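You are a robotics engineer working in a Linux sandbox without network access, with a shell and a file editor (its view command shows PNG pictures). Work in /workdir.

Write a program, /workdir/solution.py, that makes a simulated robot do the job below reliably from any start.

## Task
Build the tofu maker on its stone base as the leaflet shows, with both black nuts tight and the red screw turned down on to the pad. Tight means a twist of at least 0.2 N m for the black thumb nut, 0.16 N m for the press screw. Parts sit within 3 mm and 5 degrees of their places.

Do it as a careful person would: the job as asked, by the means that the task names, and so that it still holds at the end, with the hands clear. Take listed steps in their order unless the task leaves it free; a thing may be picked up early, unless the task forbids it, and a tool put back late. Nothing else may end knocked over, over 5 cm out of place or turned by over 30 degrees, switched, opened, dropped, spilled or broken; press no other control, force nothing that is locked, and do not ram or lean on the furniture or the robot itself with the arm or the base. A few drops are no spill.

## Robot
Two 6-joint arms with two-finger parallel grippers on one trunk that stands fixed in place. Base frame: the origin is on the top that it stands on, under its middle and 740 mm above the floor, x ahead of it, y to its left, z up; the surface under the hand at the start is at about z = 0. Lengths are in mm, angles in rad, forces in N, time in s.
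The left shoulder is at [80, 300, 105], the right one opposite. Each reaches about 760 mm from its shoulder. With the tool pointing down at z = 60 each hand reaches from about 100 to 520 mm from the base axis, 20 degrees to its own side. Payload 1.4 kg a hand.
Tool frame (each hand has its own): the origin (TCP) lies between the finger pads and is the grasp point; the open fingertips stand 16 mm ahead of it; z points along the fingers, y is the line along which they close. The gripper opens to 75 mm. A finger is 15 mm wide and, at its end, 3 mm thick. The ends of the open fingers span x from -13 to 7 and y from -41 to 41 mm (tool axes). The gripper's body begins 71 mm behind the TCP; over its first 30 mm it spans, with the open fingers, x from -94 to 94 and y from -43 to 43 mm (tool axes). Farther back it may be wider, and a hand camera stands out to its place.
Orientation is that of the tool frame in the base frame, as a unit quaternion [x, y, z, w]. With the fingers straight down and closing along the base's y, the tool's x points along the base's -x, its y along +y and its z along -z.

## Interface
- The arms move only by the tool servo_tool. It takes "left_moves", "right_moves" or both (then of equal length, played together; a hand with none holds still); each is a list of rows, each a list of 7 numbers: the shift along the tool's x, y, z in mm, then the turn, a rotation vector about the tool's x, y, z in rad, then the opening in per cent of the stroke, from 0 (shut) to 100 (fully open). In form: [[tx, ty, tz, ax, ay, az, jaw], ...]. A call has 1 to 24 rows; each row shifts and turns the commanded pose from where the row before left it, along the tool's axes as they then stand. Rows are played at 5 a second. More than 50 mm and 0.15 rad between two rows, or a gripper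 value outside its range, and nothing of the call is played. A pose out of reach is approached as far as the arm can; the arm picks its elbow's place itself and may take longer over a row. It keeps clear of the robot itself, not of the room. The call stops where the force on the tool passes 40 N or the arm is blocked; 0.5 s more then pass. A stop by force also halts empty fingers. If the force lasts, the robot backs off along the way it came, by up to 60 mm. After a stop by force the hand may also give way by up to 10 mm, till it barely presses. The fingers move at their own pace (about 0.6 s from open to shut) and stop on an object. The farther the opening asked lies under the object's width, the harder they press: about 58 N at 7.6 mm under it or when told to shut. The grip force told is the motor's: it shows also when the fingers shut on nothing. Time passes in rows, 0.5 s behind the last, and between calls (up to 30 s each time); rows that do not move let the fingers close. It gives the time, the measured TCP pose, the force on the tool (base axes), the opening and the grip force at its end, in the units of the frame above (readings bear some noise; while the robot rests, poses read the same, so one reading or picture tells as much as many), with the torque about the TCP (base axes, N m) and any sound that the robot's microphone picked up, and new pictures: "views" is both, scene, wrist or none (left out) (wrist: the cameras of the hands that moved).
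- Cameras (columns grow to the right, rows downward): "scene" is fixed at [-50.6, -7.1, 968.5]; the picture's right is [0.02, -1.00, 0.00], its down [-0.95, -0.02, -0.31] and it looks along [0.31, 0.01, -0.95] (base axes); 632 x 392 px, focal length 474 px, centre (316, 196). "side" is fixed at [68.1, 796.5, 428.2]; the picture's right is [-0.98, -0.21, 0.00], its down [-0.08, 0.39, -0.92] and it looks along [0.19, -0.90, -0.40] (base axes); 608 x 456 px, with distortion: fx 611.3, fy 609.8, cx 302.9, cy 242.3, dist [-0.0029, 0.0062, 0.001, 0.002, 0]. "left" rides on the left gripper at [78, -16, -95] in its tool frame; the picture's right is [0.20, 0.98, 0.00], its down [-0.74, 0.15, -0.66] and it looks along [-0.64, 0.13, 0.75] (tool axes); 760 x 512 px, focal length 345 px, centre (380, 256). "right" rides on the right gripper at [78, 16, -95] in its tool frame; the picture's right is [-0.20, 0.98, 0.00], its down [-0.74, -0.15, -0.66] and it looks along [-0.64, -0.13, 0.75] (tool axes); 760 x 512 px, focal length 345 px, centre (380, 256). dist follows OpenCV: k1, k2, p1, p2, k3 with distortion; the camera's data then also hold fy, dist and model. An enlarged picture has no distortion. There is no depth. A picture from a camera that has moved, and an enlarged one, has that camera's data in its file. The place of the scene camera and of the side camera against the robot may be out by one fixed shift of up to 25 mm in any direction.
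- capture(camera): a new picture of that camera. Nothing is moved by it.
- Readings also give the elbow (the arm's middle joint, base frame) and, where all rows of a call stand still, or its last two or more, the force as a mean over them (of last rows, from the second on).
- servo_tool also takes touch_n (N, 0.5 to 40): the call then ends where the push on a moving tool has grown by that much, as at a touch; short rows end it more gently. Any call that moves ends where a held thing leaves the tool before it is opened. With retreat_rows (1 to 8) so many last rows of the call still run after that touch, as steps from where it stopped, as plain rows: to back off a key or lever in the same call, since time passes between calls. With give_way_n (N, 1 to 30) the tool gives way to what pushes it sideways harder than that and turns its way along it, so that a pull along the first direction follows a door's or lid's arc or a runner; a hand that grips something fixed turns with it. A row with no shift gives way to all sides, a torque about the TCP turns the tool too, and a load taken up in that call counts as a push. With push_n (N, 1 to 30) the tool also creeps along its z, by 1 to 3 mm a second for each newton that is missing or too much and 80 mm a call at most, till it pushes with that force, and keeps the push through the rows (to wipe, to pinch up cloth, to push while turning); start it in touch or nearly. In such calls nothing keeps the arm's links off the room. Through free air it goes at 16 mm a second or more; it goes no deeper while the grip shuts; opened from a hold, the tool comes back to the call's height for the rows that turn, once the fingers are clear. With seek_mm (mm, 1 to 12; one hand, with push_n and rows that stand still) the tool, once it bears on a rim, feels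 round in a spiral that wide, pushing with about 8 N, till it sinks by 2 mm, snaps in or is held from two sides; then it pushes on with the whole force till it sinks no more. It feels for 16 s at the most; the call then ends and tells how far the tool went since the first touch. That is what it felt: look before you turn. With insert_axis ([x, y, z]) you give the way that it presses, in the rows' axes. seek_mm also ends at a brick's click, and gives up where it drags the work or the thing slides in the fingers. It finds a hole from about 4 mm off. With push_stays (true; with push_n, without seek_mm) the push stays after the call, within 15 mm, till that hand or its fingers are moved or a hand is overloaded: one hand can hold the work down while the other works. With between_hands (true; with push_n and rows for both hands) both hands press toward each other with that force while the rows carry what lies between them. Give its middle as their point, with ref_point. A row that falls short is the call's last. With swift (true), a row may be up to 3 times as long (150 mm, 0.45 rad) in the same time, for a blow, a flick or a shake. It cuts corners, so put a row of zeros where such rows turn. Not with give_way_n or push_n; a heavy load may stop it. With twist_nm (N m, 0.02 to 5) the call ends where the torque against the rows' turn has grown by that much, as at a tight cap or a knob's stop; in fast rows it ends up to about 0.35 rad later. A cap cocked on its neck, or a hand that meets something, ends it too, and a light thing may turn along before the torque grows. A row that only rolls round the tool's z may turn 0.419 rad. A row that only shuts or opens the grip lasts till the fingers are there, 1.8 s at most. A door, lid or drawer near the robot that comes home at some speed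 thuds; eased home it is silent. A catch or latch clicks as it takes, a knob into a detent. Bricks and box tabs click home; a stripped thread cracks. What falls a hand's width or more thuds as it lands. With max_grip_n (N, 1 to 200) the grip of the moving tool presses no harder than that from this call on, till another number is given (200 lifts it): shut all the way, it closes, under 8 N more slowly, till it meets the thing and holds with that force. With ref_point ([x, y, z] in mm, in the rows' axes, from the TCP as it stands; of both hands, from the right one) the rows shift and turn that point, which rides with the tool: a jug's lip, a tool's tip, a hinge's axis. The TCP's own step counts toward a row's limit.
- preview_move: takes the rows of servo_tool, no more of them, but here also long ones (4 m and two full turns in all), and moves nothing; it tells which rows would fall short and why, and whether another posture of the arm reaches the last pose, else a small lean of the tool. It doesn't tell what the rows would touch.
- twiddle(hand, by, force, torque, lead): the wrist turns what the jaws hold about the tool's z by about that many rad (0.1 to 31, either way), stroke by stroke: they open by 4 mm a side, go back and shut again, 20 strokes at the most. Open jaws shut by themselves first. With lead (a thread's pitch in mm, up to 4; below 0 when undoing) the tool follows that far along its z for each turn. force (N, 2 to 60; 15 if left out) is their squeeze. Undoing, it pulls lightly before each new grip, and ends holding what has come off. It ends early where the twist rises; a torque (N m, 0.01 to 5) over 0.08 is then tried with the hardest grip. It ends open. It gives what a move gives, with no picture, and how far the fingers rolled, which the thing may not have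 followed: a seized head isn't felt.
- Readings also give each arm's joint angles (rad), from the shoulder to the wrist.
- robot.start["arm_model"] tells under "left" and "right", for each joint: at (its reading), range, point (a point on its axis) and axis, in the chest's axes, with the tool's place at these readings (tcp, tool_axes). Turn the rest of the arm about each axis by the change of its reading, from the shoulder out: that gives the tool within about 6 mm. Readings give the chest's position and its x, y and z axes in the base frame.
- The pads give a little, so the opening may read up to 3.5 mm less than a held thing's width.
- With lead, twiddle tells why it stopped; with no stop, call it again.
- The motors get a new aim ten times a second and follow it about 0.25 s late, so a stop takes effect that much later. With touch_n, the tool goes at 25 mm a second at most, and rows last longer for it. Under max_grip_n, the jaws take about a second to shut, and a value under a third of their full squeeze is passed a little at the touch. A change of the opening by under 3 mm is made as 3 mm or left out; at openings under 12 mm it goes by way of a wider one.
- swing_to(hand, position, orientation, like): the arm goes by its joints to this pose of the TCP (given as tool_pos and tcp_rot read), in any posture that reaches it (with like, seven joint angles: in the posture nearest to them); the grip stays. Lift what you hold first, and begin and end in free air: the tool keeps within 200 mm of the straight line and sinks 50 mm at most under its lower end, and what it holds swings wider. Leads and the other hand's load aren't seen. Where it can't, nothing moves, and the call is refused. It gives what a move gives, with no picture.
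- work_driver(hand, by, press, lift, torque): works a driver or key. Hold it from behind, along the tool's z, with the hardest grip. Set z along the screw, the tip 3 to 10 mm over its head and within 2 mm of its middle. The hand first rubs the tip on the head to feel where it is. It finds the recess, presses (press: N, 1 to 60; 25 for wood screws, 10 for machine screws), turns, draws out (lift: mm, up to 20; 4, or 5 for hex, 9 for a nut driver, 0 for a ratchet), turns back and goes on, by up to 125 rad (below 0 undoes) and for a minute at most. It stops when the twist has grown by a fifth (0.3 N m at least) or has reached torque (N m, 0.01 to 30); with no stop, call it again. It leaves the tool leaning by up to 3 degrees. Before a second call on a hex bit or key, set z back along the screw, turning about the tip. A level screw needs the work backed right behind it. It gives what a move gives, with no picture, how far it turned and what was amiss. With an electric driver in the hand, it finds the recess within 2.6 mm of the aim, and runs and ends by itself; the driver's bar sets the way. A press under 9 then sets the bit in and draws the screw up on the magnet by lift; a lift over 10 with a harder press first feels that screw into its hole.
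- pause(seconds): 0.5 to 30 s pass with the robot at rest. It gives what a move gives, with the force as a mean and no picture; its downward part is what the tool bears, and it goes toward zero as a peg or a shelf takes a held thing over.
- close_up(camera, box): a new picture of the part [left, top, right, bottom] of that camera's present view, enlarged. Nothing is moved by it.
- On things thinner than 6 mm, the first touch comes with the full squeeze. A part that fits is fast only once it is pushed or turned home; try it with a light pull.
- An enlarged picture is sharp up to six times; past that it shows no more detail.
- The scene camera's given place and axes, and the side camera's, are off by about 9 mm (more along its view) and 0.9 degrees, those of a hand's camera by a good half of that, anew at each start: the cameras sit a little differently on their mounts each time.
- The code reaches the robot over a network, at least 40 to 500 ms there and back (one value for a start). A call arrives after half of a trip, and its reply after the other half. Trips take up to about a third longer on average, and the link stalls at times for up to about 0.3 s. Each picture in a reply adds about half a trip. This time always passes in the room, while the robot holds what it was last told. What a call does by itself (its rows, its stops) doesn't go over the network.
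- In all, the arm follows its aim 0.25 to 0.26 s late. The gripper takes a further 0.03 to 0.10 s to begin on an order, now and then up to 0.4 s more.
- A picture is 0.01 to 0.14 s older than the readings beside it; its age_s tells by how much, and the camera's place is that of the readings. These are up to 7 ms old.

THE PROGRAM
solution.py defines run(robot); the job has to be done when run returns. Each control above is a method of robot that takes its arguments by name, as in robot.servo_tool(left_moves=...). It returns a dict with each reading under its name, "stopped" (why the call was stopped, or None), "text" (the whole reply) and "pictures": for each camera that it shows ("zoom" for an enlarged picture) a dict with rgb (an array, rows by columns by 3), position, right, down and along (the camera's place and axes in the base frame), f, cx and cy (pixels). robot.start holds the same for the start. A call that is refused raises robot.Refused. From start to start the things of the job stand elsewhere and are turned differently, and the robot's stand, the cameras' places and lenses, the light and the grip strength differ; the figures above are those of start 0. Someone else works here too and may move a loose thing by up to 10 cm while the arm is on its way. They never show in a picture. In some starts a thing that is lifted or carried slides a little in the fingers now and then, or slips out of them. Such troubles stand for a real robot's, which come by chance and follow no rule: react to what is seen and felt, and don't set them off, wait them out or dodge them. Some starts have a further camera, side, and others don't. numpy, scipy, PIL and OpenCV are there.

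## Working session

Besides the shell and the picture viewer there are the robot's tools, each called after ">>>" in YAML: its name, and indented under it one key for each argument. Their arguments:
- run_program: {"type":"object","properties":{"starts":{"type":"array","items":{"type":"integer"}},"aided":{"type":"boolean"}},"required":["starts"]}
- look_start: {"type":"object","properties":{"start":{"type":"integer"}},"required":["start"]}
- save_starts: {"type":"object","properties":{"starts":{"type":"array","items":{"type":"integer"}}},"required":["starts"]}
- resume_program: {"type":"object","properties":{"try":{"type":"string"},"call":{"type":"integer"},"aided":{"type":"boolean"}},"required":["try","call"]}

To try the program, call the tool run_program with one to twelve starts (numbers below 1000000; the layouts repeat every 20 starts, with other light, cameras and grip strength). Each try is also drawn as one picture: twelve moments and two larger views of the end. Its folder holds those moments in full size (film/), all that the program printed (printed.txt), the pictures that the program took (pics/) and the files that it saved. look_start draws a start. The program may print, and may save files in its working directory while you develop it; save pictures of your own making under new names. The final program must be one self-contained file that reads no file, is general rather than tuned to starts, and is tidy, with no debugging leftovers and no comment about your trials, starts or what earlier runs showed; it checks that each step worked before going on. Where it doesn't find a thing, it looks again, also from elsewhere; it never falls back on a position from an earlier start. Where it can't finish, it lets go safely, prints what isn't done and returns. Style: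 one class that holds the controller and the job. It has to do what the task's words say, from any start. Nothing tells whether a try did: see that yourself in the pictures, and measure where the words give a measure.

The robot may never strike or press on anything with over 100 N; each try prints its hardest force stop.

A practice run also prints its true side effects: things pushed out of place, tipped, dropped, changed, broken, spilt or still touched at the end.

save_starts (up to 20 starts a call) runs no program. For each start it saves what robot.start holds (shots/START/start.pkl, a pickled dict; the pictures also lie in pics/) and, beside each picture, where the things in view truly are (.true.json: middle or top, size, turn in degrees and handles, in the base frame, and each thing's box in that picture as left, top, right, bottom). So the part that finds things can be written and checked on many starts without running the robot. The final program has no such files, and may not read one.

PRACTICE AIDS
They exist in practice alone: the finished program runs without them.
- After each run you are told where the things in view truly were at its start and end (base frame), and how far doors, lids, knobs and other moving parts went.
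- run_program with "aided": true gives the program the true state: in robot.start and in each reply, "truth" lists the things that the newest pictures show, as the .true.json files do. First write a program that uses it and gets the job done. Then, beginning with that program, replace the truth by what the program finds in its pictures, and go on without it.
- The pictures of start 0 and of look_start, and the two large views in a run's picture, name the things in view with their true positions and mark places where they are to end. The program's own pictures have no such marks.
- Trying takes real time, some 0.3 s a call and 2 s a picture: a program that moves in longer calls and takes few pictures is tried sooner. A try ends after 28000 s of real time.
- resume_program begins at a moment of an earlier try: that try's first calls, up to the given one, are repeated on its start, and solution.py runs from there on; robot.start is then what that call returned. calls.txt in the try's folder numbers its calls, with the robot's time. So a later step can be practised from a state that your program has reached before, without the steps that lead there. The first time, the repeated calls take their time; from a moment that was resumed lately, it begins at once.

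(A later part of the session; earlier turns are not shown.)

```bash
cd /workdir && cat src/i_handle*
```

```text
    # ------------------------------------------------------------ choosing holds

    def cost_at(self, arm, tool, opening, thing, rises, bound):
        """How cramped the hand and its joints are at heights above a pose; infinite where that passes a bound."""
        path = [None]
        for rise in rises:
            path.append(angles_for(arm, shifted(tool, Z * rise), path[-1], 2.5 * DEG))
            if path[-1] is None:
                return np.inf
        cost = 15 * DEG / min(joint_room(arm, angles) for angles in path[1:])
        for angles in path[1:]:
            room = self.clearance(arm, angles, opening, thing, None, 14.0) if cost < bound else 0
            if room < 1.5:
                return np.inf
            cost += 12 / room - 12 / 14
        return cost

    def ways_to_hold(self, arm, thing, place, grips, final=False):
        """For each of the grips that will do with a thing at a place: the least cost, and the turn and opening for it."""
        spec, ways = HOLDS[thing.kind], {}
        rises = np.linspace(spec.free_at + 1, spec.entry + 8, 4) if final else (1, 12, 25, 50)
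        for gape in [spec.gape - 2] if final else [18, 9]:
            opening = min(STROKE, spec.width + gape)
            for k in [k for k in grips if k not in ways]:
                least, (awkward, grip) = np.inf, spec.grips[k]
                for spin in spec.spins:
                    cost = self.cost_at(arm, place @ spin @ grip, opening, thing, rises, least)
                    if cost < least:
                        least = cost
                        ways[k] = SimpleNamespace(cost=cost + awkward / 2 + 3 * (gape == 9), spin=spin, opening=opening)
        return ways

    def best_hold(self, thing, takes, puts):
        """The best grip among those that do both for taking and for putting, or None."""
        holds = [SimpleNamespace(cost=takes[k].cost + puts[k].cost, grip=HOLDS[thing.kind].grips[k][1], take=takes[k].spin,
                                 put=puts[k].spin, opening=takes[k].opening) for k in takes if k in puts]
        return min(holds, key=lambda hold: hold.cost, default=None)

    def free_spots(self, thing):
        """Poses on the bare table between the hands, the roomiest and nearest first."""
        spots = []
        yaws = np.arange(0, 180, 30) * DEG if len(HOLDS[thing.kind].spins) == 2 else [0.0]
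        for x, y, yaw in itertools.product(range(150, 421, 20), range(-160, 141, 20), yaws):
            spot, room = flat_pose(x, y, 0, yaw), 40.0
            for body in self.things + self.holders + self.fences + [MAST]:
                if body is not thing and room > 12:
                    room = distance_between(body.shape, body.local, thing.shape, spot, room)
            if room > 12:
                spots.append((np.hypot(x - 60, abs(y) + 300) / 100 + max(200 - x, 0) / 30 + 20 / room, spot))
        return sorted(spots, key=lambda entry: entry[0])

    def plan_ferry(self, thing, puts):
        """The arm, spot and hold that best bring a thing to where the left hand can take it on."""
        every, plans = range(len(HOLDS[thing.kind].grips)), []
        bringers = [(arm, self.ways_to_hold(arm, thing, thing.local, every)) for arm in self.arms]
        bringers = [(arm, takes) for arm, takes in bringers if takes]
        for cost, spot in self.free_spots(thing)[:200] if bringers and puts else []:
            taking = self.best_hold(thing, self.ways_to_hold(self.left, thing, spot, puts), puts)
            for arm, takes in bringers if taking else []:
                bringing = self.best_hold(thing, takes, self.ways_to_hold(arm, thing, spot, takes))
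                if bringing:
                    plans.append(SimpleNamespace(cost=cost + taking.cost + bringing.cost, arm=arm, spot=spot, hold=bringing))
            if len(plans) >= 12:
                break
        return min(plans, key=lambda plan: plan.cost, default=None)

    # ------------------------------------------------------------ picking and placing

    def steer(self, arm, wanted, within, tries=3):
        """Looks and corrects till the tool is near the pose that wanted() gives: within (level mm, upright mm, deg).
        Gives how many times that it is still off."""
        for attempt in range(tries + 1):
            miss = gap(arm.tool.local, wanted())
            off = (np.array([np.hypot(*miss[:2]), abs(miss[2]), np.linalg.norm(miss[3:]) / DEG]) / within).max()
            if off < 1 or attempt == tries:
                return off
            self.glide(arm, wanted(), 12, look=True)

    def pick(self, arm, thing, hold):
        """Takes a thing and lifts it."""
        def over(rise):
            return shifted(thing.local @ hold.take @ hold.grip, Z * rise)

        self.travel(arm, over(50), hold.opening)
        self.confirm(thing, SEEN if thing.checked else FOUND)
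        self.steer(arm, partial(over, 25), (3, 4, 2))
        self.confirm(thing, SEEN if thing.checked else FOUND)
        if self.steer(arm, partial(over, 0), (2, 2, 1.5), 5) > 2:
            thing.fall = 0
            raise Trouble("the fingers do not get down round the " + thing.kind)
        self.set_jaw(arm, 0, rest=2, max_grip_n=200)
        if not -4.5 < arm.opening - HOLDS[thing.kind].width < 5:
            self.set_jaw(arm, hold.opening, rest=2)
            thing.fall = 0
            raise Trouble("the fingers do not close on the " + thing.kind)
        thing.origin, thing.checked, thing.levels = thing.local @ hold.take, False, [0.0, thing.local[2, 3]]
        slide = between(np.eye(4), inverse(arm.tool.local) @ thing.origin @ hold.grip) * (1, 0, 1, 0, 1, 0)
        in_hand = nudged(np.eye(4), slide) @ inverse(hold.grip)
        self.relocate(thing, in_hand, ON_TABLE, arm.tool)
        thing.slack, thing.usual = carried(spread(1.2, 0.5, 1.2, 1, 2, 1), in_hand), 0.75
        arm.held = thing
        self.lift(arm, 35, look=True)

    def tool_for(self, arm, goal, rise=0.0):
        """The tool's pose that brings what it holds to a goal, or that far above it."""
        return shifted(goal @ inverse(arm.held.local), Z * rise)

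    def offset_from(self, arm, goal):
        return world(arm.held)[:3, 3] - goal[:3, 3]

    def relax(self, arm):
        """Takes the strain off the arm where it stands."""
        self.play(arm, [slack_aim(arm, arm.angles)], rest=1)

    def let_go(self, arm, gape, fall):
        """Opens the fingers and rises; what was held may sink by so much. Gives the thing."""
        self.relax(arm)
        thing = self.release(arm, fall)
        self.set_jaw(arm, min(STROKE, arm.opening + gape), rest=2)
        self.lift(arm, 30)
        return thing

    def sink(self, arm, goal, end):
        """Lowers what is held in short steps till it is that high over its goal or rests on something."""
        heights = [np.inf, np.inf, self.offset_from(arm, goal)[2]]
        while end + 0.5 < heights[-1] < heights[-3] - 2.5:
            self.glide(arm, self.tool_for(arm, goal, max(heights[-1] - 4.5, end - 3)), 3, free=False)
            heights.append(self.offset_from(arm, goal)[2])

    def bear(self, arm, goal, shifts, load):
        """Aims what is held at level shifts from its goal, bearing down on whatever holds it up with a load (N)."""
        centre = self.tool_for(arm, goal, self.offset_from(arm, goal)[2])
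        path = path_through(arm, [shifted(centre, np.r_[shift, 0]) for shift in shifts], arm.angles)
        if path is None:
            raise Trouble("a pose is out of the %s arm's reach" % arm.hand)
        self.play(arm, aims_for(arm, path[1:] + strain(arm, world(arm.held)[:3, 3], -Z * load)))

    def work_in(self, arm, goal, home, widest):
        """Slides what is held round widening circles about its goal; tells whether it sank on the way."""
        aim, level = np.split(self.offset_from(arm, goal()), [2])
        centre, radius, spots, angle = np.zeros(2), 4.0, [], np.arctan2(-aim[1], -aim[0]) - np.pi / 4
        while radius <= widest:
            angles = angle + np.arange(7) * np.pi / 12
            arc = centre + radius * np.c_[np.cos(angles), np.sin(angles)]
            arc += np.maximum(1 - np.arange(7) / 4, 0)[:, None] * (aim - arc[0])
            self.bear(arm, goal(), arc[1:], 3.0)
            aim, angle, offset = arc[-1], angles[-1], self.offset_from(arm, goal())
            log("   stir", radius, centre, aim, d6(gap(goal(), world(arm.held))), arm.force)
            spots.append(offset[:2])
            if offset[2] < max(home, level - 5):
                return True
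            if len(spots) == 4:
                centre, radius, spots = np.clip(centre - 1.3 * np.mean(spots, axis=0), -7, 7), radius + 1.5, []
                self.look(arm)
        return False

    def lower(self, arm, goal, entry, end, home):
        """Lowers what is held from above the height entry to the height end over the place that goal() gives. It is in
        once it is under the height home."""
        if arm.held.kind not in THREADS:
            arm.held.levels.append(goal()[2, 3])
        self.travel(arm, self.tool_for(arm, goal(), entry + 14))
        if SLAB_TOP - 5 < goal()[2, 3] < SLAB_TOP + 5:
            self.confirm(self.named("base")[0], 0.3)
        widest, height, dodge = HOLDS[arm.held.kind].stir, entry, np.zeros(6)
        for _ in range(40 // widest):
            self.steer(arm, lambda: self.tool_for(arm, nudged(goal(), dodge), height + 4), (1.2, 2.5, 1))
            for _ in range(8):
                self.sink(arm, nudged(goal(), dodge), end)
                self.look(arm)
                log("   sunk", d6(gap(goal(), world(arm.held))), arm.force)
                if self.offset_from(arm, goal())[2] < home:
                    return
                if not self.work_in(arm, goal, home, widest):
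                    break
            height = self.offset_from(arm, goal())[2] + 2
            dodge = self.draws.uniform(-1, 1, 6) * (1.5, 0.5, 0, 0, 2 * DEG, 0.3 * DEG)
            self.glide(arm, self.tool_for(arm, goal(), height + 8), 8, look=True)
            if any(thing.placed and thing.misses >= 3 for thing in self.things):
                break
        raise Trouble("the %s does not go in" % arm.held.kind)

    def stand_down(self, arm, place, entry=3):
        """Sets what is held at a place where it stands free."""
        self.lower(arm, lambda: place, entry, 0, 4)
        self.inspect(self.let_go(arm, 14, 1))

    def put_back(self, arm):
        origin = arm.held.origin
        self.stand_down(arm, origin, HOLDS[arm.held.kind].entry if origin[2, 3] > 3 else 3)

    def fetch(self, thing, goal):
        """Takes a thing with a hand that can set it at a goal; gives the arm and the hold. The left hand does that
        unless it cannot, by way of a spot on the table if need be."""
        for arm in self.arms:
            place = self.facing(arm, goal, 0, 0) if thing.kind in THREADS else goal
            puts = self.ways_to_hold(arm, thing, place, range(len(HOLDS[thing.kind].grips)), final=True)
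            hold = self.best_hold(thing, self.ways_to_hold(arm, thing, thing.local, puts), puts)
            ferry = self.plan_ferry(thing, puts) if hold is None and arm is self.left and thing.kind != "screw" else None
            if ferry:
                log("ferry", ferry.arm.hand, ferry.spot[:2, 3], round(yaw_of(ferry.spot) / DEG), round(ferry.cost, 1))
                self.pick(ferry.arm, thing, ferry.hold)
                self.stand_down(ferry.arm, ferry.spot @ ferry.hold.put)
                self.confirm(thing, SEEN)
                hold = self.best_hold(thing, self.ways_to_hold(arm, thing, thing.local, puts), puts)
            if hold:
                log("hold", thing.kind, round(hold.cost, 1), hold.grip[:3, 3], round(np.arcsin(hold.grip[0, 2]) / DEG), hold.opening)
                self.pick(arm, thing, hold)
                return arm, hold
        thing.fall = 0
        raise Trouble("no hand can get at the " + thing.kind)

    @staticmethod
    def sits(actual, kind, place, within=2.6):
        """Tells whether a pose of a part is at a place, by so many mm and a few degrees."""
        misses = [gap(place @ spin, actual) for spin in HOLDS[kind].spins[:2]]
        if len(HOLDS[kind].spins) > 2:
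            misses = [np.r_[misses[0][:3], cross(Z, actual[:3, 2])]]
        return any(max(np.hypot(*miss[:2]), abs(miss[2])) < within and np.linalg.norm(miss[3:]) < 4 * DEG for miss in misses)

    def set_in(self, thing, place):
        """Fetches a part, sets it at the place that place() gives, and checks that it sits there."""
        if self.sits(thing.local, thing.kind, place()):
            return
        arm, hold = self.fetch(thing, place())
        spec, put = HOLDS[thing.kind], hold.put
        self.lower(arm, lambda: place() @ put, spec.entry, spec.free_at, spec.home)
        for _ in range(2):
            offset = self.offset_from(arm, place())
            if np.hypot(*offset[:2]) > 1.2:
                self.glide(arm, self.tool_for(arm, place() @ put, offset[2]), 3, free=False)
        view = self.inspect(self.let_go(arm, spec.gape, max(self.offset_from(arm, place())[2], 0) + 1))
        log("SET", thing.kind, d6(gap(place() @ put, thing.local)))
        if view is None or not self.sits(thing.local, thing.kind, place()):
            raise Trouble("the %s does not sit in its place" % thing.kind)
        self.tie(thing, place() @ put, spread(0.7, 0.7, 0.2, 0.3, 0.15, 0.5))
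        self.observe([view], 3)
```

```bash
cd /workdir && cat src/j_turn* src/k_job* src/z_run*
```

```text
    # ------------------------------------------------------------ screwing
    # The wrist cannot point straight down at this height, so the leaning hand swings round the thread's axis.

    def facing(self, arm, seat, height, angle):
        """A threaded part's pose at a height over its seat, turned by an angle from the way that the arm reaches out."""
        out = seat[:3, 3] - arm.linkage.point[0]
        return flat_pose(*(seat[:3, 3] + Z * height), np.arctan2(out[1], out[0]) + angle)

    def widest_swing(self, arm, seat, height, grip, choices):
        """The first of the angles (deg) to which the hand can swing either way."""
        for angle in np.array(choices) * DEG:
            if all(angles_for(arm, self.facing(arm, seat, height, way * angle) @ grip) is not None for way in (1, -1)):
                return angle
        raise Trouble("the %s hand has no room to turn" % arm.hand)

    def swing(self, arm, start, grip, by, sink=0.0, load=0.0, **options):
        """Sets the jaws, then turns the hand about the upright axis of a pose as it sinks; tells if the twist stopped it."""
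        count = int(abs(by) / 0.125) + 1
        steps = [start @ flat_pose(0, 0, -sink * s, by * s) @ grip for s in np.arange(1, count + 1) / count]
        path = path_through(arm, steps, arm.angles)
        if path is None:
            raise Trouble("a pose is out of the %s arm's reach" % arm.hand)
        stopped = self.play(arm, [None] + aims_for(arm, path[1:] + strain(arm, start[:3, 3], -Z * load)), **options)
        log("swing", round(by / DEG), stopped, d6(gap(steps[-1], arm.tool.local)), arm.force, arm.torque.round(2).tolist(), arm.opening, self.robot.last["t"])
        return stopped

    def holds_fast(self, arm):
        """Tells whether what is in the hand stays down under a light pull."""
        height, point = arm.tool.local[2, 3], world(arm.held)[:3, 3]
        self.play(arm, [slack_aim(arm, arm.angles) + strain(arm, point, Z * pull) for pull in (0, 2.5, 5, 7)], rest=1)
        self.relax(arm)
        log("pull", arm.tool.local[2, 3] - height, arm.force)
        return arm.tool.local[2, 3] - height < 2.5

    def start_thread(self, arm, seat):
        """Sets what is held on its thread and turns it till that holds it; then leaves it to the thread."""
        spec = HOLDS[arm.held.kind]
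        for _ in range(3):
            first = self.widest_swing(arm, seat(), spec.entry + 16, inverse(arm.held.local), range(60, 0, -10)) - 5 * DEG
            self.lower(arm, lambda: self.facing(arm, seat(), 0, first), spec.entry, spec.free_at, spec.home)
            height, grip = self.offset_from(arm, seat())[2], inverse(arm.held.local)
            last = self.widest_swing(arm, seat(), height, grip, (60, 45, 30, 15))
            self.swing(arm, self.facing(arm, seat(), height, first), grip, -first - last, load=3.0, look=True)
            if self.holds_fast(arm):
                return self.inspect(self.let_go(arm, spec.gape, 1))
        raise Trouble("the %s does not take on its thread" % arm.held.kind)

    def regrip(self, arm, thing, seat, grip, most, look=False):
        """Opens the fingers and swings them back round a part, lobe by lobe, up to an angle; gives that angle."""
        ahead = self.facing(arm, seat, max(thing.local[2, 3] - seat[2, 3], 0), 0)
        now = wrap(yaw_of(arm.tool.local @ inverse(grip)) - yaw_of(ahead))
        by = min((most + 8 * DEG - now) // (60 * DEG) * 60 * DEG, most - now)
        arm.jaw = HOLDS[thing.kind].width + 16
        self.swing(arm, ahead @ flat_pose(0, 0, 0, now), grip, by)
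        wanted = ahead @ flat_pose(0, 0, 0, now + by) @ grip
        miss = gap(arm.tool.local, wanted)[:3]
        arm.command = shifted(arm.command, -0.6 * miss)
        if look or np.linalg.norm(miss) > 2:
            self.glide(arm, wanted, 5, look=look, free=False)
        return now + by

    def run_down(self, arm, thing, seat, grip, free):
        """Turns a started part in light strokes till it meets its seat; adds the twists read as it ran to free."""
        thread = THREADS[thing.kind]
        for count in range(50):
            half = self.widest_swing(arm, seat(), max(thing.local[2, 3] - seat()[2, 3], 0), grip, (60, 45, 30))
            first = self.regrip(arm, thing, seat(), grip, half, look=count % 3 == 0)
            height = max(thing.local[2, 3] - seat()[2, 3], 0)
            start, arm.jaw = self.facing(arm, seat(), height, first), 0
            stopped = self.swing(arm, start, grip, -first - half, min(height, thread.pitch * (first + half) / (2 * np.pi)),
                                 max_grip_n=thread.squeeze, twist_nm=0.15)
            if not -4.5 < arm.opening - HOLDS[thing.kind].width < 5:
                raise Trouble("the fingers do not close on the " + thing.kind)
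            yaw = yaw_of(arm.tool.local @ inverse(grip))
            height = max(height - thread.pitch * wrap(yaw_of(start) - yaw) / (2 * np.pi), 0)
            thing.local = flat_pose(*(seat()[:3, 3] + Z * height), yaw)
            self.loosen(thing, spread(0.1, 0.1, 0.3, 0.1, 0.1, 3))
            if stopped or height < 0.3 and count % 6 == 5:
                return
            free.append(arm.torque[2])
        raise Trouble("the %s does not run down" % thing.kind)

    def tighten(self, arm, thing, seat, grip, free):
        """Turns a seated part on in small steps; tells whether it took its twist. Free is the reading with no twist."""
        tight = THREADS[thing.kind].tight
        self.regrip(arm, thing, seat(), grip, 55 * DEG, look=True)
        self.set_jaw(arm, 0, max_grip_n=200)
        aim, start, twists = solve_joints(arm.linkage, arm.command, arm.angles), arm.angles, [0.0]
        about, held = thing.local[:3, 3], arm.tool.local
        for angle in np.arange(1.5, 60, 1.5) * DEG:
            angles = angles_for(arm, pose(about, turn(-Z * angle)) @ pose(-about) @ held, start)
            if angles is None:
                break
            self.play(arm, [aim + angles - start], rest=2)
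            twists.append(arm.torque[2] - free)
            if twists[-1] > tight:
                self.play(arm, [], rest=2)
                twists.append(arm.torque[2] - free)
            log("tight", round(angle / DEG, 1), d6(gap(held, arm.tool.local)), arm.force, np.round(twists[-2:], 2).tolist(), arm.opening)
            if min(twists[-2:]) > tight:
                return True
        return False

    def on_thread(self, thing, seat):
        offset = thing.local[:3, 3] - seat[:3, 3]
        return thing.fall is None and np.hypot(*offset[:2]) < 4 and -4 < offset[2] < HOLDS[thing.kind].home

    def screw_on(self, thing, seat):
        """Fetches a threaded part unless it is on its thread, turns it down to the seat that seat() gives, and tightens it."""
        arm, spec = self.left, HOLDS[thing.kind]
        grip, free = spec.grips[0][1], []
        if not self.on_thread(thing, seat()):
            self.start_thread(self.fetch(thing, seat())[0], seat)
        if not self.on_thread(thing, seat()):
            raise Trouble("the %s is not on its thread" % thing.kind)
        height = thing.local[2, 3] - seat()[2, 3]
        angle = wrap(yaw_of(thing.local) - yaw_of(self.facing(arm, seat(), 0, 0)), 60 * DEG)
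        self.relocate(thing, self.facing(arm, seat(), height, angle), spread(0.5, 0.5, 1, 0.1, 0.1, 3))
        self.travel(arm, self.facing(arm, seat(), height + 35, angle) @ grip, spec.width + 16)
        self.steer(arm, lambda: self.facing(arm, seat(), height + 20, angle) @ grip, (3, 4, 2))
        self.steer(arm, lambda: self.facing(arm, seat(), height, angle) @ grip, (2, 2, 2))
        try:
            for _ in range(5):
                self.run_down(arm, thing, seat, grip, free)
                if self.tighten(arm, thing, seat, grip, np.median(free or [0.1])):
                    break
            else:
                raise Trouble("the %s does not come tight" % thing.kind)
        finally:
            thing.fall, thing.levels = 0, [seat()[2, 3]]
            self.relax(arm)
            self.set_jaw(arm, spec.width + 16, rest=2)
            self.lift(arm, 30)
        self.inspect(thing)
        log("SET", thing.kind, thing.local[:3, 3] - seat()[:3, 3])
        if thing.fall is not None or not self.sits(thing.local, thing.kind, seat(), 3):
            raise Trouble("the %s is not down on its seat" % thing.kind)

    # ------------------------------------------------------------ the job

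    def on_base(self, x, y, z, yaw=0.0):
        return self.named("base")[0].local @ flat_pose(x, y, z, yaw)

    def over_base(self, thing, point=(0, 0, 0)):
        """Where a point of a thing lies in the base's frame."""
        return apply(inverse(self.on_base(0, 0, 0)) @ world(thing), point)

    def plate_place(self):
        return self.on_base(0, 0, SLAB_TOP)

    def long_wall_place(self, side):
        """Midway between plate and rail, and in line with the other long wall."""
        others = [self.over_base(wall)[0] for wall in self.named("long wall", True)]
        plate = self.over_base(self.named("plate")[0])
        return self.on_base(np.clip(sum(others[:1]), -1, 1), side * LONG_WALL_Y + np.clip(plate[1], -1, 1) / 2, SLAB_TOP)

    def short_wall_place(self, end):
        """Across the notches of both long walls."""
        notches = [max((self.over_base(wall, (way * SHORT_WALL_X, 0, 45)) for way in (1, -1)), key=lambda p: end * p[0])
                   for wall in self.named("long wall")]
        middle, across = np.mean(notches, axis=0), notches[0] - notches[1]
        return self.on_base(*middle[:2], SLAB_TOP, np.arctan2(across[1], across[0]))

    def board_place(self):
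        """As near to the base's middle as the walls allow."""
        middle = np.array([np.mean([self.over_base(wall, Z * 55)[axis] for wall in self.named(kind)])
                           for axis, kind in enumerate(("short wall", "long wall"))])
        return self.on_base(*(middle - np.clip(middle, -0.7, 0.7)), SLAB_TOP + WALL_HEIGHT - 12)

    def pad_place(self):
        return self.on_base(*self.over_base(self.named("board")[0], Z * 32)[:2], SLAB_TOP + WALL_HEIGHT + 20)

    def beam_place(self):
        return self.on_base(0, 0, SHOULDER)

    def nut_place(self, end):
        return self.on_base(end * POST_X, 0, SHOULDER + 20)

    def screw_place(self):
        return self.on_base(*self.over_base(self.named("beam")[0], Z * 20)[:2], SLAB_TOP + WALL_HEIGHT + 36)

    def steps(self):
        """The leaflet's steps in their order: a kind of part, and what gives its place."""
        return [("plate", self.plate_place),
                ("long wall", partial(self.long_wall_place, 1)), ("long wall", partial(self.long_wall_place, -1)),
                ("short wall", partial(self.short_wall_place, 1)), ("short wall", partial(self.short_wall_place, -1)),
                ("board", self.board_place), ("pad", self.pad_place), ("beam", self.beam_place),
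                ("nut", partial(self.nut_place, 1)), ("nut", partial(self.nut_place, -1)), ("screw", self.screw_place)]

    def next_step(self):
        for kind, place in self.steps():
            if not any(np.linalg.norm(thing.local[:3, 3] - place()[:3, 3]) < 15 for thing in self.named(kind, True)):
                return kind, place
        return None

    def install(self, kind, place):
        thing = min(self.named(kind, False), key=lambda thing: np.linalg.norm(thing.local[:3, 3] - place()[:3, 3]))
        (self.screw_on if kind in THREADS else self.set_in)(thing, place)
        thing.placed = True

    def advance(self):
        """Does the first step that is not done; tells whether there was one."""
        self.take_stock()
        step = self.next_step()
        if step:
            self.install(*step)
        return bool(step)

    def persist(self, action, tries=8):
        """Does an action, beginning it anew after each mishap."""
        for left in reversed(range(tries)):
            try:
                return action()
            except (Trouble, self.robot.Refused) as trouble:
                log("TROUBLE", self.robot.n, trouble)
                print("%s; %s" % (trouble, "trying again" if left else "giving up"))
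        raise Trouble("too many mishaps")

    def withdraw(self):
        """Sets down whatever is held and takes the hands clear."""
        for arm in self.arms:
            if arm.held:
                self.put_back(arm)
            self.park(arm)

    def build(self):
        try:
            for arm in self.arms:
                self.calibrate(arm)
            self.persist(self.survey, 3)
            if all(self.persist(self.advance) for _ in range(2 * len(KIT))):
                raise Trouble("parts keep coming out of their places")
            print("The tofu maker is built.")
        except Trouble as trouble:
            undone = self.missing() + [thing.kind for thing in self.things if not thing.placed]
            print("Not done (%s): %s." % (trouble, ", ".join(kind for kind in undone if kind != "base")))
        with suppress(Trouble):
            self.persist(self.withdraw, 3)


def run(robot):
    TofuBuilder(robot).build()
```

```bash
cd /workdir && cat tmp/devjob.py tmp/full.py tmp/drop1.py tmp/ed.py tmp/dev.py tmp/hunt.py tmp/t3.py; ls runs | tail -30; df -h /workdir | tail -1
```

```text
# ======================= dev only
import pickle, time, traceback
np.set_printoptions(precision=1,suppress=True,linewidth=170)
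NAMES={'tofu maker base':'base','drain plate':'plate','long mould wall':'long wall','short mould wall':'short wall','pressing board':'board','pressure pad':'pad','cross beam':'beam','black thumb nut':'nut','press screw':'screw'}
SHORT={'base':'B','plate':'P','long wall':'L','short wall':'S','board':'Bd','pad':'Pd','beam':'Bm','nut':'N','screw':'Sc'}
def d6(v): return np.r_[v[:3],v[3:]/DEG]
LOG=[None]; SAVE=[True]
def log(*a):
    if LOG[0] is None: LOG[0]=open('log.txt','w')
    print(*a,file=LOG[0],flush=True)
def overlay(view,bodies,blockers,scale=1):
    im=cv2.resize(view.rgb[...,::-1],None,fx=scale,fy=scale,interpolation=cv2.INTER_CUBIC).copy()
    for b in bodies:
        s=outline(view,b,blockers)
        for p,a,l,lb in zip(s.pixel,s.along,s.length,s.limb):
            q=[tuple((((p+k*a*min(l,14)*0.25)+0.5)*scale*16-8).astype(int).tolist()) for k in(-1,1)]
            cv2.line(im,q[0],q[1],(0,255,0) if lb else (255,255,0),1,cv2.LINE_AA,4)
    return im
def bare(r):
    return dict(r,pictures={c:{k:v for k,v in p.items() if k!='rgb'} for c,p in r.get('pictures',{}).items()})
class Counting:
    def __init__(s,r):
        s._r=r; s.n=0; s.start=r.start; s.Refused=r.Refused; s.last=r.start; s.truth=r.start.get('truth')
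        s.f=open('rec.pkl','wb') if SAVE[0] else None
        if s.f: pickle.dump(('start',{},bare(r.start)),s.f)
    def __getattr__(s,k):
        f=getattr(s._r,k)
        def g(**kw):
            s.n+=1
            try: r=f(**kw)
            except s.Refused as e:
                if s.f: pickle.dump((k,kw,str(e)),s.f); s.f.flush()
                raise
            if s.f: pickle.dump((k,kw,bare(r)),s.f); s.f.flush()
            if 't' in r: s.last=r
            if r.get('truth'): s.truth=r['truth']
            extra=[l for l in r.get('text','').split('\n') if l and not l.startswith(('t:','left_','right_','chest','left joints','right joints','taken'))]
            if extra and k=='servo_tool': log(f'  #{s.n} TEXT',extra)
            return r
        return g
class Dev(TofuBuilder):
    def __init__(s,robot):
        super().__init__(Counting(robot))
    def from_truth(s):
        for t in s.robot.start['truth']:
            if t['name'] in NAMES:
                k=NAMES[t['name']]
                s.add_thing(k,flat_pose(*t['centre'][:2],t['foot_top_z'][0],t['yaw']*DEG),spread(1,1,1,3,3,3) if k=='screw' else spread(1,1,.6,.8,.3,1) if 'wall' in k else spread(1,1,.05,.03,.03,1))
    def err(s,b):
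        T=world(b); ts=[t for t in s.robot.truth or [] if NAMES.get(t['name'])==b.kind]
        if not ts: return ''
        c=apply(T,(b.shape.skin.min(0)+b.shape.skin.max(0))/2)
        t=min(ts,key=lambda t:np.linalg.norm(c[:2]-t['centre'][:2])); z=apply(T,b.shape.skin)[:,2].min()
        return '(%.0f %.0f %.0f%s)'%(*(c[:2]-t['centre'][:2]),z-t['foot_top_z'][0],' tilt%s'%t['tilt'] if t.get('tilt') else '')
    def observe(s,views,*a,**k):
        t0=time.process_time(); r=super().observe(views,*a,**k)
        if SAVE[0]: cv2.imwrite(f'o{s.robot.n:04d}.jpg',overlay(views[0],s.things,s.things))
        log(f'  #{s.robot.n} t={s.robot.last["t"]} cpu{time.process_time()-t0:.1f} seen',' '.join(f"{SHORT[b.kind]}{int(b.share*100)}{s.err(b) if any(b is x for x in r) else '!'}" for b in s.things if b.share and b.parent is None))
        return r
    def track(s,arm):
        h=arm.held.local; super().track(arm); d=d6(between(np.eye(4),arm.held.local@inverse(h)))
        log(f'  #{s.robot.n} held {arm.held.kind} {arm.held.share:.2f} op {arm.opening} grip {s.robot.last[arm.hand+"_grip_force"]}',d,s.err(arm.held),'SLID' if np.abs(d).max()>3 else '')
    def pick(s,arm,thing,hold):
        log('PICK',arm.hand,thing.kind,thing.local[:3,3]); return super().pick(arm,thing,hold)
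    def follow(s,arm,path,*a,**k):
        r=super().follow(arm,path,*a,**k)
        log(f'#{s.robot.n} {arm.hand} at',arm.tool.local[:3,3],'miss',d6(gap(arm.tool.local,true_pose(arm,path[-1]))),'F',arm.force)
        return r
    def discover(s,view):
        t0=time.process_time(); super().discover(view); log('DISCOVER cpu %.1f missing'%(time.process_time()-t0),s.missing())
    def follow_lead(s,scene,thing,spot):
        s._views=[]; r=super().follow_lead(scene,thing,spot)
        if SAVE[0]:
            lite=lambda v:dict(rgb=v.rgb,f=v.f,centre=v.centre,cam=world(v.frame),hands=[world(h) for h in v.hands])
            pickle.dump(dict(kind=thing.kind,views=[lite(v) for v in [scene]+s._views],things=[(t.kind,t.local) for t in s.things],truth=s.robot.truth,last=thing.local,found=r and r.place),open('h%04d.pkl'%s.robot.n,'wb'))
            if r:
                b=new_frame(r.place,None,thing.shape); cv2.imwrite('h%04d.jpg'%s.robot.n,np.hstack([overlay(v,[b],s.things+[b]) for v in s._views]))
        if r: h=thing.local; thing.local=r.place; log('FOUND',thing.kind,r.place[:3,3],'z axis',r.place[:3,2].round(2).tolist(),'%.2f'%r.share,s.err(thing)); thing.local=h
        del s._views
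        return r
    def marked(s,view,kind):
        v=super().marked(view,kind); getattr(s,'_views',[]).append(v); return v
    def advance(s):
        if SAVE[0]: s.dump('s%04d'%s.robot.n)
        return super().advance()
    def install(s,kind,place):
        log('INSTALL',kind,'call',s.robot.n,'t',s.robot.last['t'],'cpu %.0f'%time.process_time())
        return super().install(kind,place)
    def dump(s,name):
        r=s.robot; s.robot=None; v=[(a,a.__dict__.pop('view',None)) for a in s.arms]
        sh=[(t,t.shape) for t in s.things+s.lost]
        for t,_ in sh: t.shape=None
        pickle.dump(dict({k:v for k,v in s.__dict__.items() if not callable(v)},calls=r.n),open(name+'.pkl','wb')); s.robot=r
        for t,x in sh: t.shape=x
        for a,x in v: a.view=x
    def load(s,f):
        r=s.robot; s.__dict__.update(pickle.load(open(f,'rb'))); s.robot=r; s.left,s.right=s.arms; r.n=s.calls
        for a in s.arms: vars(a).setdefault('lag',LAG_START); vars(a).setdefault('lag_cov',np.diag(LAG_SIGMA**2))
        vars(s).setdefault('lost',[])
        for a in s.arms: a.palm.shape=PALM; a.fingers[0].shape,a.fingers[1].shape=FINGERS[1],FINGERS[-1]
        for t in s.things+s.lost: t.shape=SHAPES[t.kind]; vars(t).setdefault('levels',[0.])
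    def carry_on(s):
        s.survey=lambda:None; s.calibrate=lambda a:None
        s.build()
def run(robot):
    s=Dev(robot)
    try: s.build()
    except Exception as e: traceback.print_exc(file=LOG[0]); print('CRASH',s.robot.n,repr(e))
    log('END',s.robot.n,s.robot.last['t'],time.process_time())
def run(robot):
    s=Dev(robot); rng=np.random.default_rng(int(abs(robot.start['left_tool_pos'][0]*10+robot.start['right_tool_pos'][2]*1000)))
    try:
        for arm in s.arms: s.calibrate(arm)
        s.survey(); s.take_stock()
        kinds=['long wall','short wall','nut','pad','screw',rng.choice(['plate','board','beam','nut'])]
        rng.shuffle(kinds); used=[]
        for kind in kinds:
            try:
                thing=[t for t in s.named(kind) if not any(t is u for u in used)][int(rng.integers(2))-1]; used.append(thing)
                every=range(len(HOLDS[kind].grips))
                for arm in s.arms[::1 if thing.local[1,3]>-100 else -1]:
                    t=s.ways_to_hold(arm,thing,thing.local,every); hold=s.best_hold(thing,t,t)
                    if hold: break
                else: continue
                s.pick(arm,thing,hold)
                for _ in range(200):
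                    where=rng.choice(3,p=[0.55,0.3,0.15])
                    if where==0: goal=flat_pose(rng.uniform(180,400),rng.uniform(-170,0),rng.uniform(50,150),rng.uniform(0,6.3))
                    elif where==1: goal=s.on_base(rng.uniform(-70,70),rng.uniform(-50,50),rng.uniform(70,150),rng.uniform(0,6.3))
                    else: goal=shifted(thing.origin,rng.uniform((-25,-25,70),(25,25,110)))
                    goal=nudged(goal,np.r_[0,0,0,rng.normal(size=3)*0.2])
                    a=angles_for(arm,s.tool_for(arm,goal))
                    if a is not None and s.clearance(arm,a,arm.opening+20,None,thing)>10: break
                s.travel(arm,s.tool_for(arm,goal))
                s.release(arm,60); s.set_jaw(arm,min(75,arm.opening+20),rest=4); s.forget(thing)
                log('DROP',kind,where,thing.local[:3,3])
                s.recover(thing)
                print(kind,where,'ok',s.err(thing))
                s.dump('d%04d'%s.robot.n)
                s.take_stock()
            except Trouble as e:
                print(kind,e); log('TROUBLE',e)
                if any(a.held for a in s.arms): break
                s.lost=[]
    except Exception as e: traceback.print_exc(file=LOG[0]); print('CRASH',s.robot.n,repr(e))
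def sub(p,old,new,n=1):
    s=open(p).read(); assert old in s,(p,old); open(p,'w').write(s.replace(old,new) if n==0 else s.replace(old,new,n))
def span(p,a,b,new):
    s=open(p).read(); i=s.index(a); j=s.index(b,i) if b else len(s); open(p,'w').write(s[:i]+new+s[j:])
A,B,C,D,E,F,G,H,I,J,K=['/workdir/src/'+n+'.py' for n in 'a_math b_shape c_parts d_fit e_arm f_find g_core h_find i_handle j_turn k_job'.split()]
DEV='/workdir/tmp/devjob.py'
import pickle,sys,glob,json,time,os
_src=''.join(open(_f).read() for _f in sorted(glob.glob('/workdir/src/*.py'))+['/workdir/tmp/devjob.py'] if 'z_run' not in _f)
open('/workdir/tmp/all.py','w').write(_src); exec(compile(_src,'/workdir/tmp/all.py','exec'))
from mont import mont
def load_start(k):
    s=pickle.load(open(f'/workdir/shots/{k}/start.pkl','rb'))
    tr={}
    for f in sorted(glob.glob(f'/workdir/shots/{k}/pics/*.true.json')):
        for t in json.load(open(f))['things']: tr[(t['name'],*t['centre'])]=t
    s['truth']=list(tr.values()); return s
class FakeRobot:
    Refused=Exception
    def __init__(s,st): s.start=st
def load_state(k,f):
    s=Dev(FakeRobot(load_start(k))); s.load('/workdir/runs/'+f); return s
class Refused(Exception): pass
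class Diverged(BaseException): pass
def read_rec(run):
    out=[]; f=open(f'/workdir/runs/{run}/rec.pkl','rb'); files={}
    for p in sorted(glob.glob(f'/workdir/runs/{run}/pics/*.png'),key=lambda p:int(os.path.basename(p).split('_')[0])): files.setdefault(os.path.basename(p)[:-4].split('_')[1],[]).append(p)
    while True:
        try: e=pickle.load(f)
        except EOFError: return out
        if isinstance(e[2],dict):
            for c,p in e[2]['pictures'].items(): p['file']=files[c].pop(0)
        out.append(e)
def with_rgb(r): return dict(r,pictures={c:dict(p,rgb=cv2.imread(p['file'])[...,::-1].copy()) for c,p in r['pictures'].items()})
class Replay:
    """Gives the recorded replies whatever is asked; raises Diverged when the calls differ by more than tol."""
    Refused=Refused
    def __init__(s,run,at=0,until=10**9,tol=5.0): s.rec=read_rec(run); s.start=with_rgb(s.rec[0][2]); s.i=at; s.until=until; s.tol=tol
    def __getattr__(s,k):
        def g(**kw):
            s.i+=1
            if s.i>=len(s.rec) or s.i>s.until: raise Diverged('end')
            m,a,r=s.rec[s.i]
            if m!=k or set(a)!=set(kw): raise Diverged(f'call {s.i}: {m} {list(a)} vs {k} {list(kw)}')
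            for key in a:
                if key.endswith('moves') and np.abs(np.sum(a[key],0)-np.sum(kw[key],0))[:3].max()>s.tol: raise Diverged(f'call {s.i} rows differ')
            if isinstance(r,str): raise Refused(r)
            return with_rgb(r)
        return g
def replay(run,state=None,until=10**9,tol=5.0,out=sys.stdout):
    SAVE[0]=False; LOG[0]=out
    s=Dev(Replay(run,state or 0,until,tol))
    try:
        if state: s.load(f'/workdir/runs/{run}/s{state:04d}.pkl'); s.carry_on()
        else: s.build()
    except Diverged as e: print('DIVERGED',e)
    return s
from dev import *
SAVE[0]=False; LOG[0]=open('/dev/null','w')
def mkview(d):
    pic=dict(rgb=d['rgb'],f=d['f'],cx=d['centre'][0]+0.5,cy=d['centre'][1]+0.5)
    shapes=[FINGERS[1],FINGERS[-1],PALM]*2
    return new_view(pic,new_frame(d['cam']),[new_frame(T,None,sh,1.5) for T,sh in zip(d['hands'],shapes)])
def case(f):
    d=pickle.load(open(f,'rb')); s=Dev.__new__(Dev); s.robot=SimpleNamespace(n=0,truth=d['truth']); s.draws=np.random.default_rng(0)
    s.things=[]; s.holders=[]
    for k,T in d['things']: t=new_frame(T,None,SHAPES[k],0.5); t.kind=k; s.things.append(t)
    thing=new_frame(d['last'],None,SHAPES[d['kind']],0.5); thing.kind=d['kind']; thing.levels=[0.]
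    return s,thing,[mkview(v) for v in d['views']],d
def truth_of(s,thing,d):
    ts=[t for t in d['truth'] if NAMES.get(t['name'])==thing.kind]
    known=[apply(t.local,t.shape.ball[0]) for t in s.things if t.kind==thing.kind]
    ts=[t for t in ts if all(np.linalg.norm(k[:2]-t['centre'][:2])>8 for k in known)]
    return ts
def show(view,s,thing,places,scale=0.5):
    bs=[new_frame(p,None,thing.shape) for p in places]
    im=overlay(view,bs,s.things+bs[:1]); e=np.clip(view.evidence*128+128,0,255).astype(np.uint8)
    im=np.hstack([im,np.dstack([e]*3)]); k=scale*1520/im.shape[1]
    return cv2.resize(im,None,fx=k,fy=k,interpolation=cv2.INTER_AREA)
def first(s,run,views):
    rec=read_rec(run); z=[with_rgb(e[2])['pictures']['zoom'] for e in rec if e[0]=='close_up'][:4]
    whole=np.vstack([np.hstack([z[0]['rgb'],z[1]['rgb']]),np.hstack([z[2]['rgb'],z[3]['rgb']])])
    s.first_scene=new_view(dict(z[0],rgb=whole),views[0].frame,views[0].hands)
    s.first_known=[(NAMES[t['name']],flat_pose(t['centre'][0]+2,t['centre'][1],t['foot_top_z'][0],t['yaw']*DEG)) for t in rec[0][2]['truth'] if t['name'] in NAMES]
from hunt import *
seen=set()
for f in sorted(glob.glob('/workdir/runs/'+sys.argv[1]+'/h*.pkl')):
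    s,thing,views,d=case(f); key=(f.split('/')[-2],tuple(d['last'][:3,3]))
    new=key not in seen; seen.add(key)
    ts=truth_of(s,thing,d); first(s,f.split('/')[-2],views)
    views=[s.marked(v,thing.kind) for v in views]; t0=time.time()
    if not new: continue
    spots=s.leads(views[0],thing)
    dist=lambda p:min([np.linalg.norm(p[:2]-t['centre'][:2]) for t in ts]+[999])
    if not new: continue
    line=f"{f[22:-4]:14s}{thing.kind:10s} {[(t['centre'],t.get('tilt',0)) for t in ts][:1]} leads {[int(dist(p)) for p in spots]}"
    if spots and len(views)>1:
        spot=spots[0]; b=s.hunt(views,views[1:],thing,spot[:2]+np.array([[-1],[1]])*(thing.shape.ball[1]+50))[0]
        line+=f" | {len(views)-1}v off {dist(apply(b.place,thing.shape.ball[0])):.0f} tilt {np.arccos(b.place[2,2])/DEG:.0f} {b.share:.2f} {b.amount:.0f} c{b.colour:.2f}"
    print(line.replace('.0,',',').replace('.0]',']'),f'{time.time()-t0:.0f}s',flush=True)
030_start83
030_start84
030_start85
030_start86
030_start87
030_start88
030_start89
030_start90
030_start91
031_start72
032_start120
032_start121
032_start122
032_start123
032_start124
032_start125
032_start126
032_start127
032_start132
032_start133
032_start135
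032_start138
033_start0
033_start1
033_start10
033_start2
033_start3
033_start4
033_start6
033_start9
/dev/vda        252G  8.4G   73G  11% /
```

```bash
cd /workdir && for f in runs/02[79]_*/log.txt runs/032_*/log.txt; do n=$(grep -n -i "slipped\|left the tool" $f | head -1 | cut -d: -f1); if [ -n "$n" ]; then echo "== $f ($(grep -c 'left the tool' $f))"; head -$n $f | grep -E "^PICK|^#|held|TEXT" | tail -5 | cut -c1-150; fi; done | head -120; grep -h "FOUND\|DROP" runs/033_*/log.txt | grep -A1 "DROP screw" | cut -c1-140
```

```text
== runs/027_start40/log.txt (3)
  #27 held plate 0.86 op 58.5 grip 58.4 [ 0.4  0.  -0.2  0.2 -0.1  0.1] 
#27 left at [167.8   2.4  51.9] miss [ 0.3 -1.8  2.5 -0.3 -0.   0.2] F [-0.1 -0.2 -1.5] 
#28 left at [169.2   3.4 145. ] miss [-0.5 -0.3  0.7 -0.3 -0.1 -0.1] F [-1.5  3.8 -1.8] 
#29 left at [346.6 145.1 144.7] miss [-1.4 -0.3  1.1  0.1  0.3 -0.2] F [-4.9  2.  -3.9] 
  #30 TEXT ['stopped in row 5 (left hand): the held thing left the tool; the commanded pose is now the measured one']
== runs/027_start41/log.txt (4)
#195 left at [229.7   1.5 219.1] miss [ 0.9 -1.4 -0.6  0.1 -0.   0.1] F [-0.9  2.6 -2.2] 
#196 left at [229.   -0.8 108.6] miss [ 1.2  0.5  2.6 -0.4 -0.1  0.2] F [-0.6  0.6  0.9] 
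#197 left at [231.3   1.5  85.3] miss [-0.  -0.7  0.3 -0.3  0.2  0. ] F [ 0.8 -0.4  0.6] 
#198 left at [230.5   0.3  60.6] miss [ 0.8  0.4  0.   0.2  0.  -0.2] F [ 0.3 -0.5  1.3] 
  #200 TEXT ['stopped in row 7 (left hand): the held thing left the tool; the commanded pose is now the measured one']
== runs/027_start43/log.txt (2)
#81 left at [169.8 -19.3 222.8] miss [ 1.6 -0.9 -0.5  0.4 -0.1 -0.1] F [-0.8  4.  -4.2] 
#82 left at [170.7 -21.9 106.2] miss [ 0.4  1.5 -0.5 -0.1 -0.3 -0.3] F [ 1.1 -3.4  1.5] 
#83 left at [172.7 -19.2  81.6] miss [ 0.2 -0.3 -0.3  0.2 -0.1  0.2] F [ 0.2 -2.   0.8] 
#84 left at [171.7 -20.1  56.1] miss [-0.5 -0.2 -0.6  0.2  0.3  0.2] F [0.6 0.7 2.2] 
  #86 TEXT ['stopped in row 7 (left hand): the held thing left the tool; the commanded pose is now the measured one']
== runs/027_start46/log.txt (2)
  #294 held nut 0.84 op 23.7 grip 55.6 [ 0.   0.   0.  -0.  -0.1  0. ] 
  #296 held nut 0.82 op 23.7 grip 54.6 [ 0.  -0.  -0.  -0.  -0.1  0. ] 
  #298 held nut 0.85 op 23.4 grip 55.0 [-0.1  0.  -0.1  0.  -0.4 -0. ] 
  #299 held nut 0.77 op 23.4 grip 54.8 [-0.1  0.   0.1 -0.   0.4 -0. ] 
  #337 TEXT ['stopped in row 1 (left hand): the held thing left the tool; the commanded pose is now the measured one']
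== runs/027_start51/log.txt (2)
#7 left at [303.6 -67.   71.5] miss [-2.2 -2.2 -4.   0.2 -0.3  0.1] F [-3.7  4.3 -1.6] 
#8 left at [299.5 -68.2  39.4] miss [ 1.2  0.2  4.3 -0.6 -0.2  0.3] F [ 2.2 -3.3 -0.3] 
#9 left at [300.7 -71.4  41.7] miss [-0.4  2.3  2.7  0.1  0.3 -0.1] F [ 4.3 -7.6  1.4] 
#10 left at [299.5 -67.8  21.1] miss [ 0.5 -0.9 -1.3  0.4  0.2 -0.1] F [ 1.1 -3.4  0.8] 
  #12 TEXT ['stopped in row 7 (left hand): the held thing left the tool; the commanded pose is now the measured one']
== runs/029_start63/log.txt (1)
#79 right at [ 244.7 -309.4   87.3] miss [ 0.3 -0.1  0.9 -0.1 -0.4 -0.2] F [0.  1.2 1.1]
#80 right at [ 245.4 -309.9   63.1] miss [-0.7 -0.   0.1 -0.1 -0.3 -0.1] F [0.2 0.  1.5]
  #82 held long wall 0.77 op 11.2 grip 59.1 [-0.1  0.  -0.9 -0.4 -0.5 -0.1] (3 1 1 tilt1) 
#82 right at [ 244.9 -310.7   96.1] miss [ 0.5  0.9  1.9  0.  -0.2  0.2] F [-0.9  0.2 -2.6]
  #83 TEXT ['stopped in row 5 (right hand): the held thing left the tool; the commanded pose is now the measured one']
== runs/032_start122/log.txt (1)
#40 left at [208.6 -59.9 113.1] miss [ 0.6 -1.9  0.  -0.2  0.1  0.2] F [-2.9  3.5 -2.2]
#41 left at [208.5 -61.   71.2] miss [ 1.4 -0.8  0.1 -0.3 -0.2 -0.3] F [ 0.  -0.2  1.3]
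#42 left at [209.1 -59.8  45. ] miss [ 0.9 -1.  -0.2 -0.1 -0.1 -0.1] F [0.2 0.  0.6]
#43 left at [208.9 -60.   19. ] miss [ 0.2 -1.1  0.9 -0.1 -0.2  0.3] F [ 0.3 -0.1  1.1]
  #45 TEXT ['stopped in row 6 (left hand): the held thing left the tool; the commanded pose is now the measured one']
== runs/032_start126/log.txt (1)
#102 right at [ 235.7 -312.5   87.9] miss [-0.2  0.1  0.2 -0.1 -0.2 -0.2] F [-0.3  0.1  1.5]
#103 right at [ 234.5 -312.5   63.1] miss [ 0.6  0.1  0.3  0.  -0.3 -0. ] F [ 0.1 -0.5  1.1]
  #105 held long wall 0.81 op 11.2 grip 55.0 [ 0.2  0.1 -0.7 -0.5 -0.2 -0.2] (1 -0 1 tilt1) 
#105 right at [ 233.9 -312.3   98.2] miss [ 0.5  0.  -0.4 -0.1  0.4  0. ] F [-1.1 -1.4 -2.9]
  #106 TEXT ['stopped in row 4 (right hand): the held thing left the tool; the commanded pose is now the measured one']
== runs/032_start127/log.txt (1)
  #18 held plate 0.82 op 58.7 grip 53.8 [-0.2  0.  -0.1  0.1  0.   0.1] (2 1 1) 
#18 left at [213.8 -36.4  51.7] miss [-1.3 -0.7  3.7 -0.4 -0.3 -0.1] F [-0.5  0.2 -2.6]
#19 left at [217.9 -35.  223.5] miss [-3.2 -0.7  2.5 -0.6 -0.5 -0.4] F [-0.8  0.7 -4.3]
#20 left at [332.8 128.4 222.7] miss [ 1.7 -1.6  3.3 -0.4 -0.6 -0. ] F [ 1.4 -2.3  1.6]
  #21 TEXT ['heard: thud', 'stopped in row 6 (left hand): the held thing left the tool; the commanded pose is now the measured one']
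== runs/032_start138/log.txt (1)
#295 left at [208.6 -31.   44.5] miss [ 0.4  0.6 -0.2  0.2  0.1  0.1] F [-1.2 -0.7  2. ]
#296 left at [208.1 -30.   19.9] miss [ 0.6 -0.5  0.3  0.1  0.1 -0. ] F [-0.2 -0.1  0.4]
  #298 held pad 0.86 op 27.1 grip 55.0 [-0.2 -0.   0.4  0.1  0.2 -0. ] (2 0 1 tilt1) 
#298 left at [206.8 -28.6  49.3] miss [ 0.3 -1.5  4.8 -0.7 -0.2 -0. ] F [ 0.2  0.1 -2.4]
  #299 TEXT ['stopped in row 4 (left hand): the held thing left the tool; the commanded pose is now the measured one']
DROP screw 0 [363.7 -32.4  61.8]
FOUND screw [281.3 113.4  37.2] z axis [-0.35, -0.9, -0.25] 0.66 (1 -0 8 tilt105)
--
DROP screw 0 [ 318.  -133.9   73.5]
DROP long wall 2 [ 331.3 -327.5   81.6]
--
DROP screw 0 [357.1 -69.8  83. ]
FOUND screw [ 147.3 -130.2   19.7] z axis [1.0, -0.06, -0.0] 0.67 (1 1 9 tilt90)
--
DROP screw 2 [370.9 348.2  79.2]
FOUND screw [298.8 333.   20.3] z axis [0.02, 1.0, 0.01] 0.59 (-0 -0 10 tilt90)
--
DROP screw 1 [340.9 107.8  93.9]
FOUND screw [191.7  86.2  19.9] z axis [0.93, 0.36, -0.0] 0.65 (4 2 0 tilt90)
--
DROP screw 1 [363.1 170.4  89.6]
DROP short wall 0 [235.5 -53.2  59.9]
--
DROP screw 0 [335.3 -88.2 105.6]
DROP nut 0 [305.1 -29.2 104.4]
```

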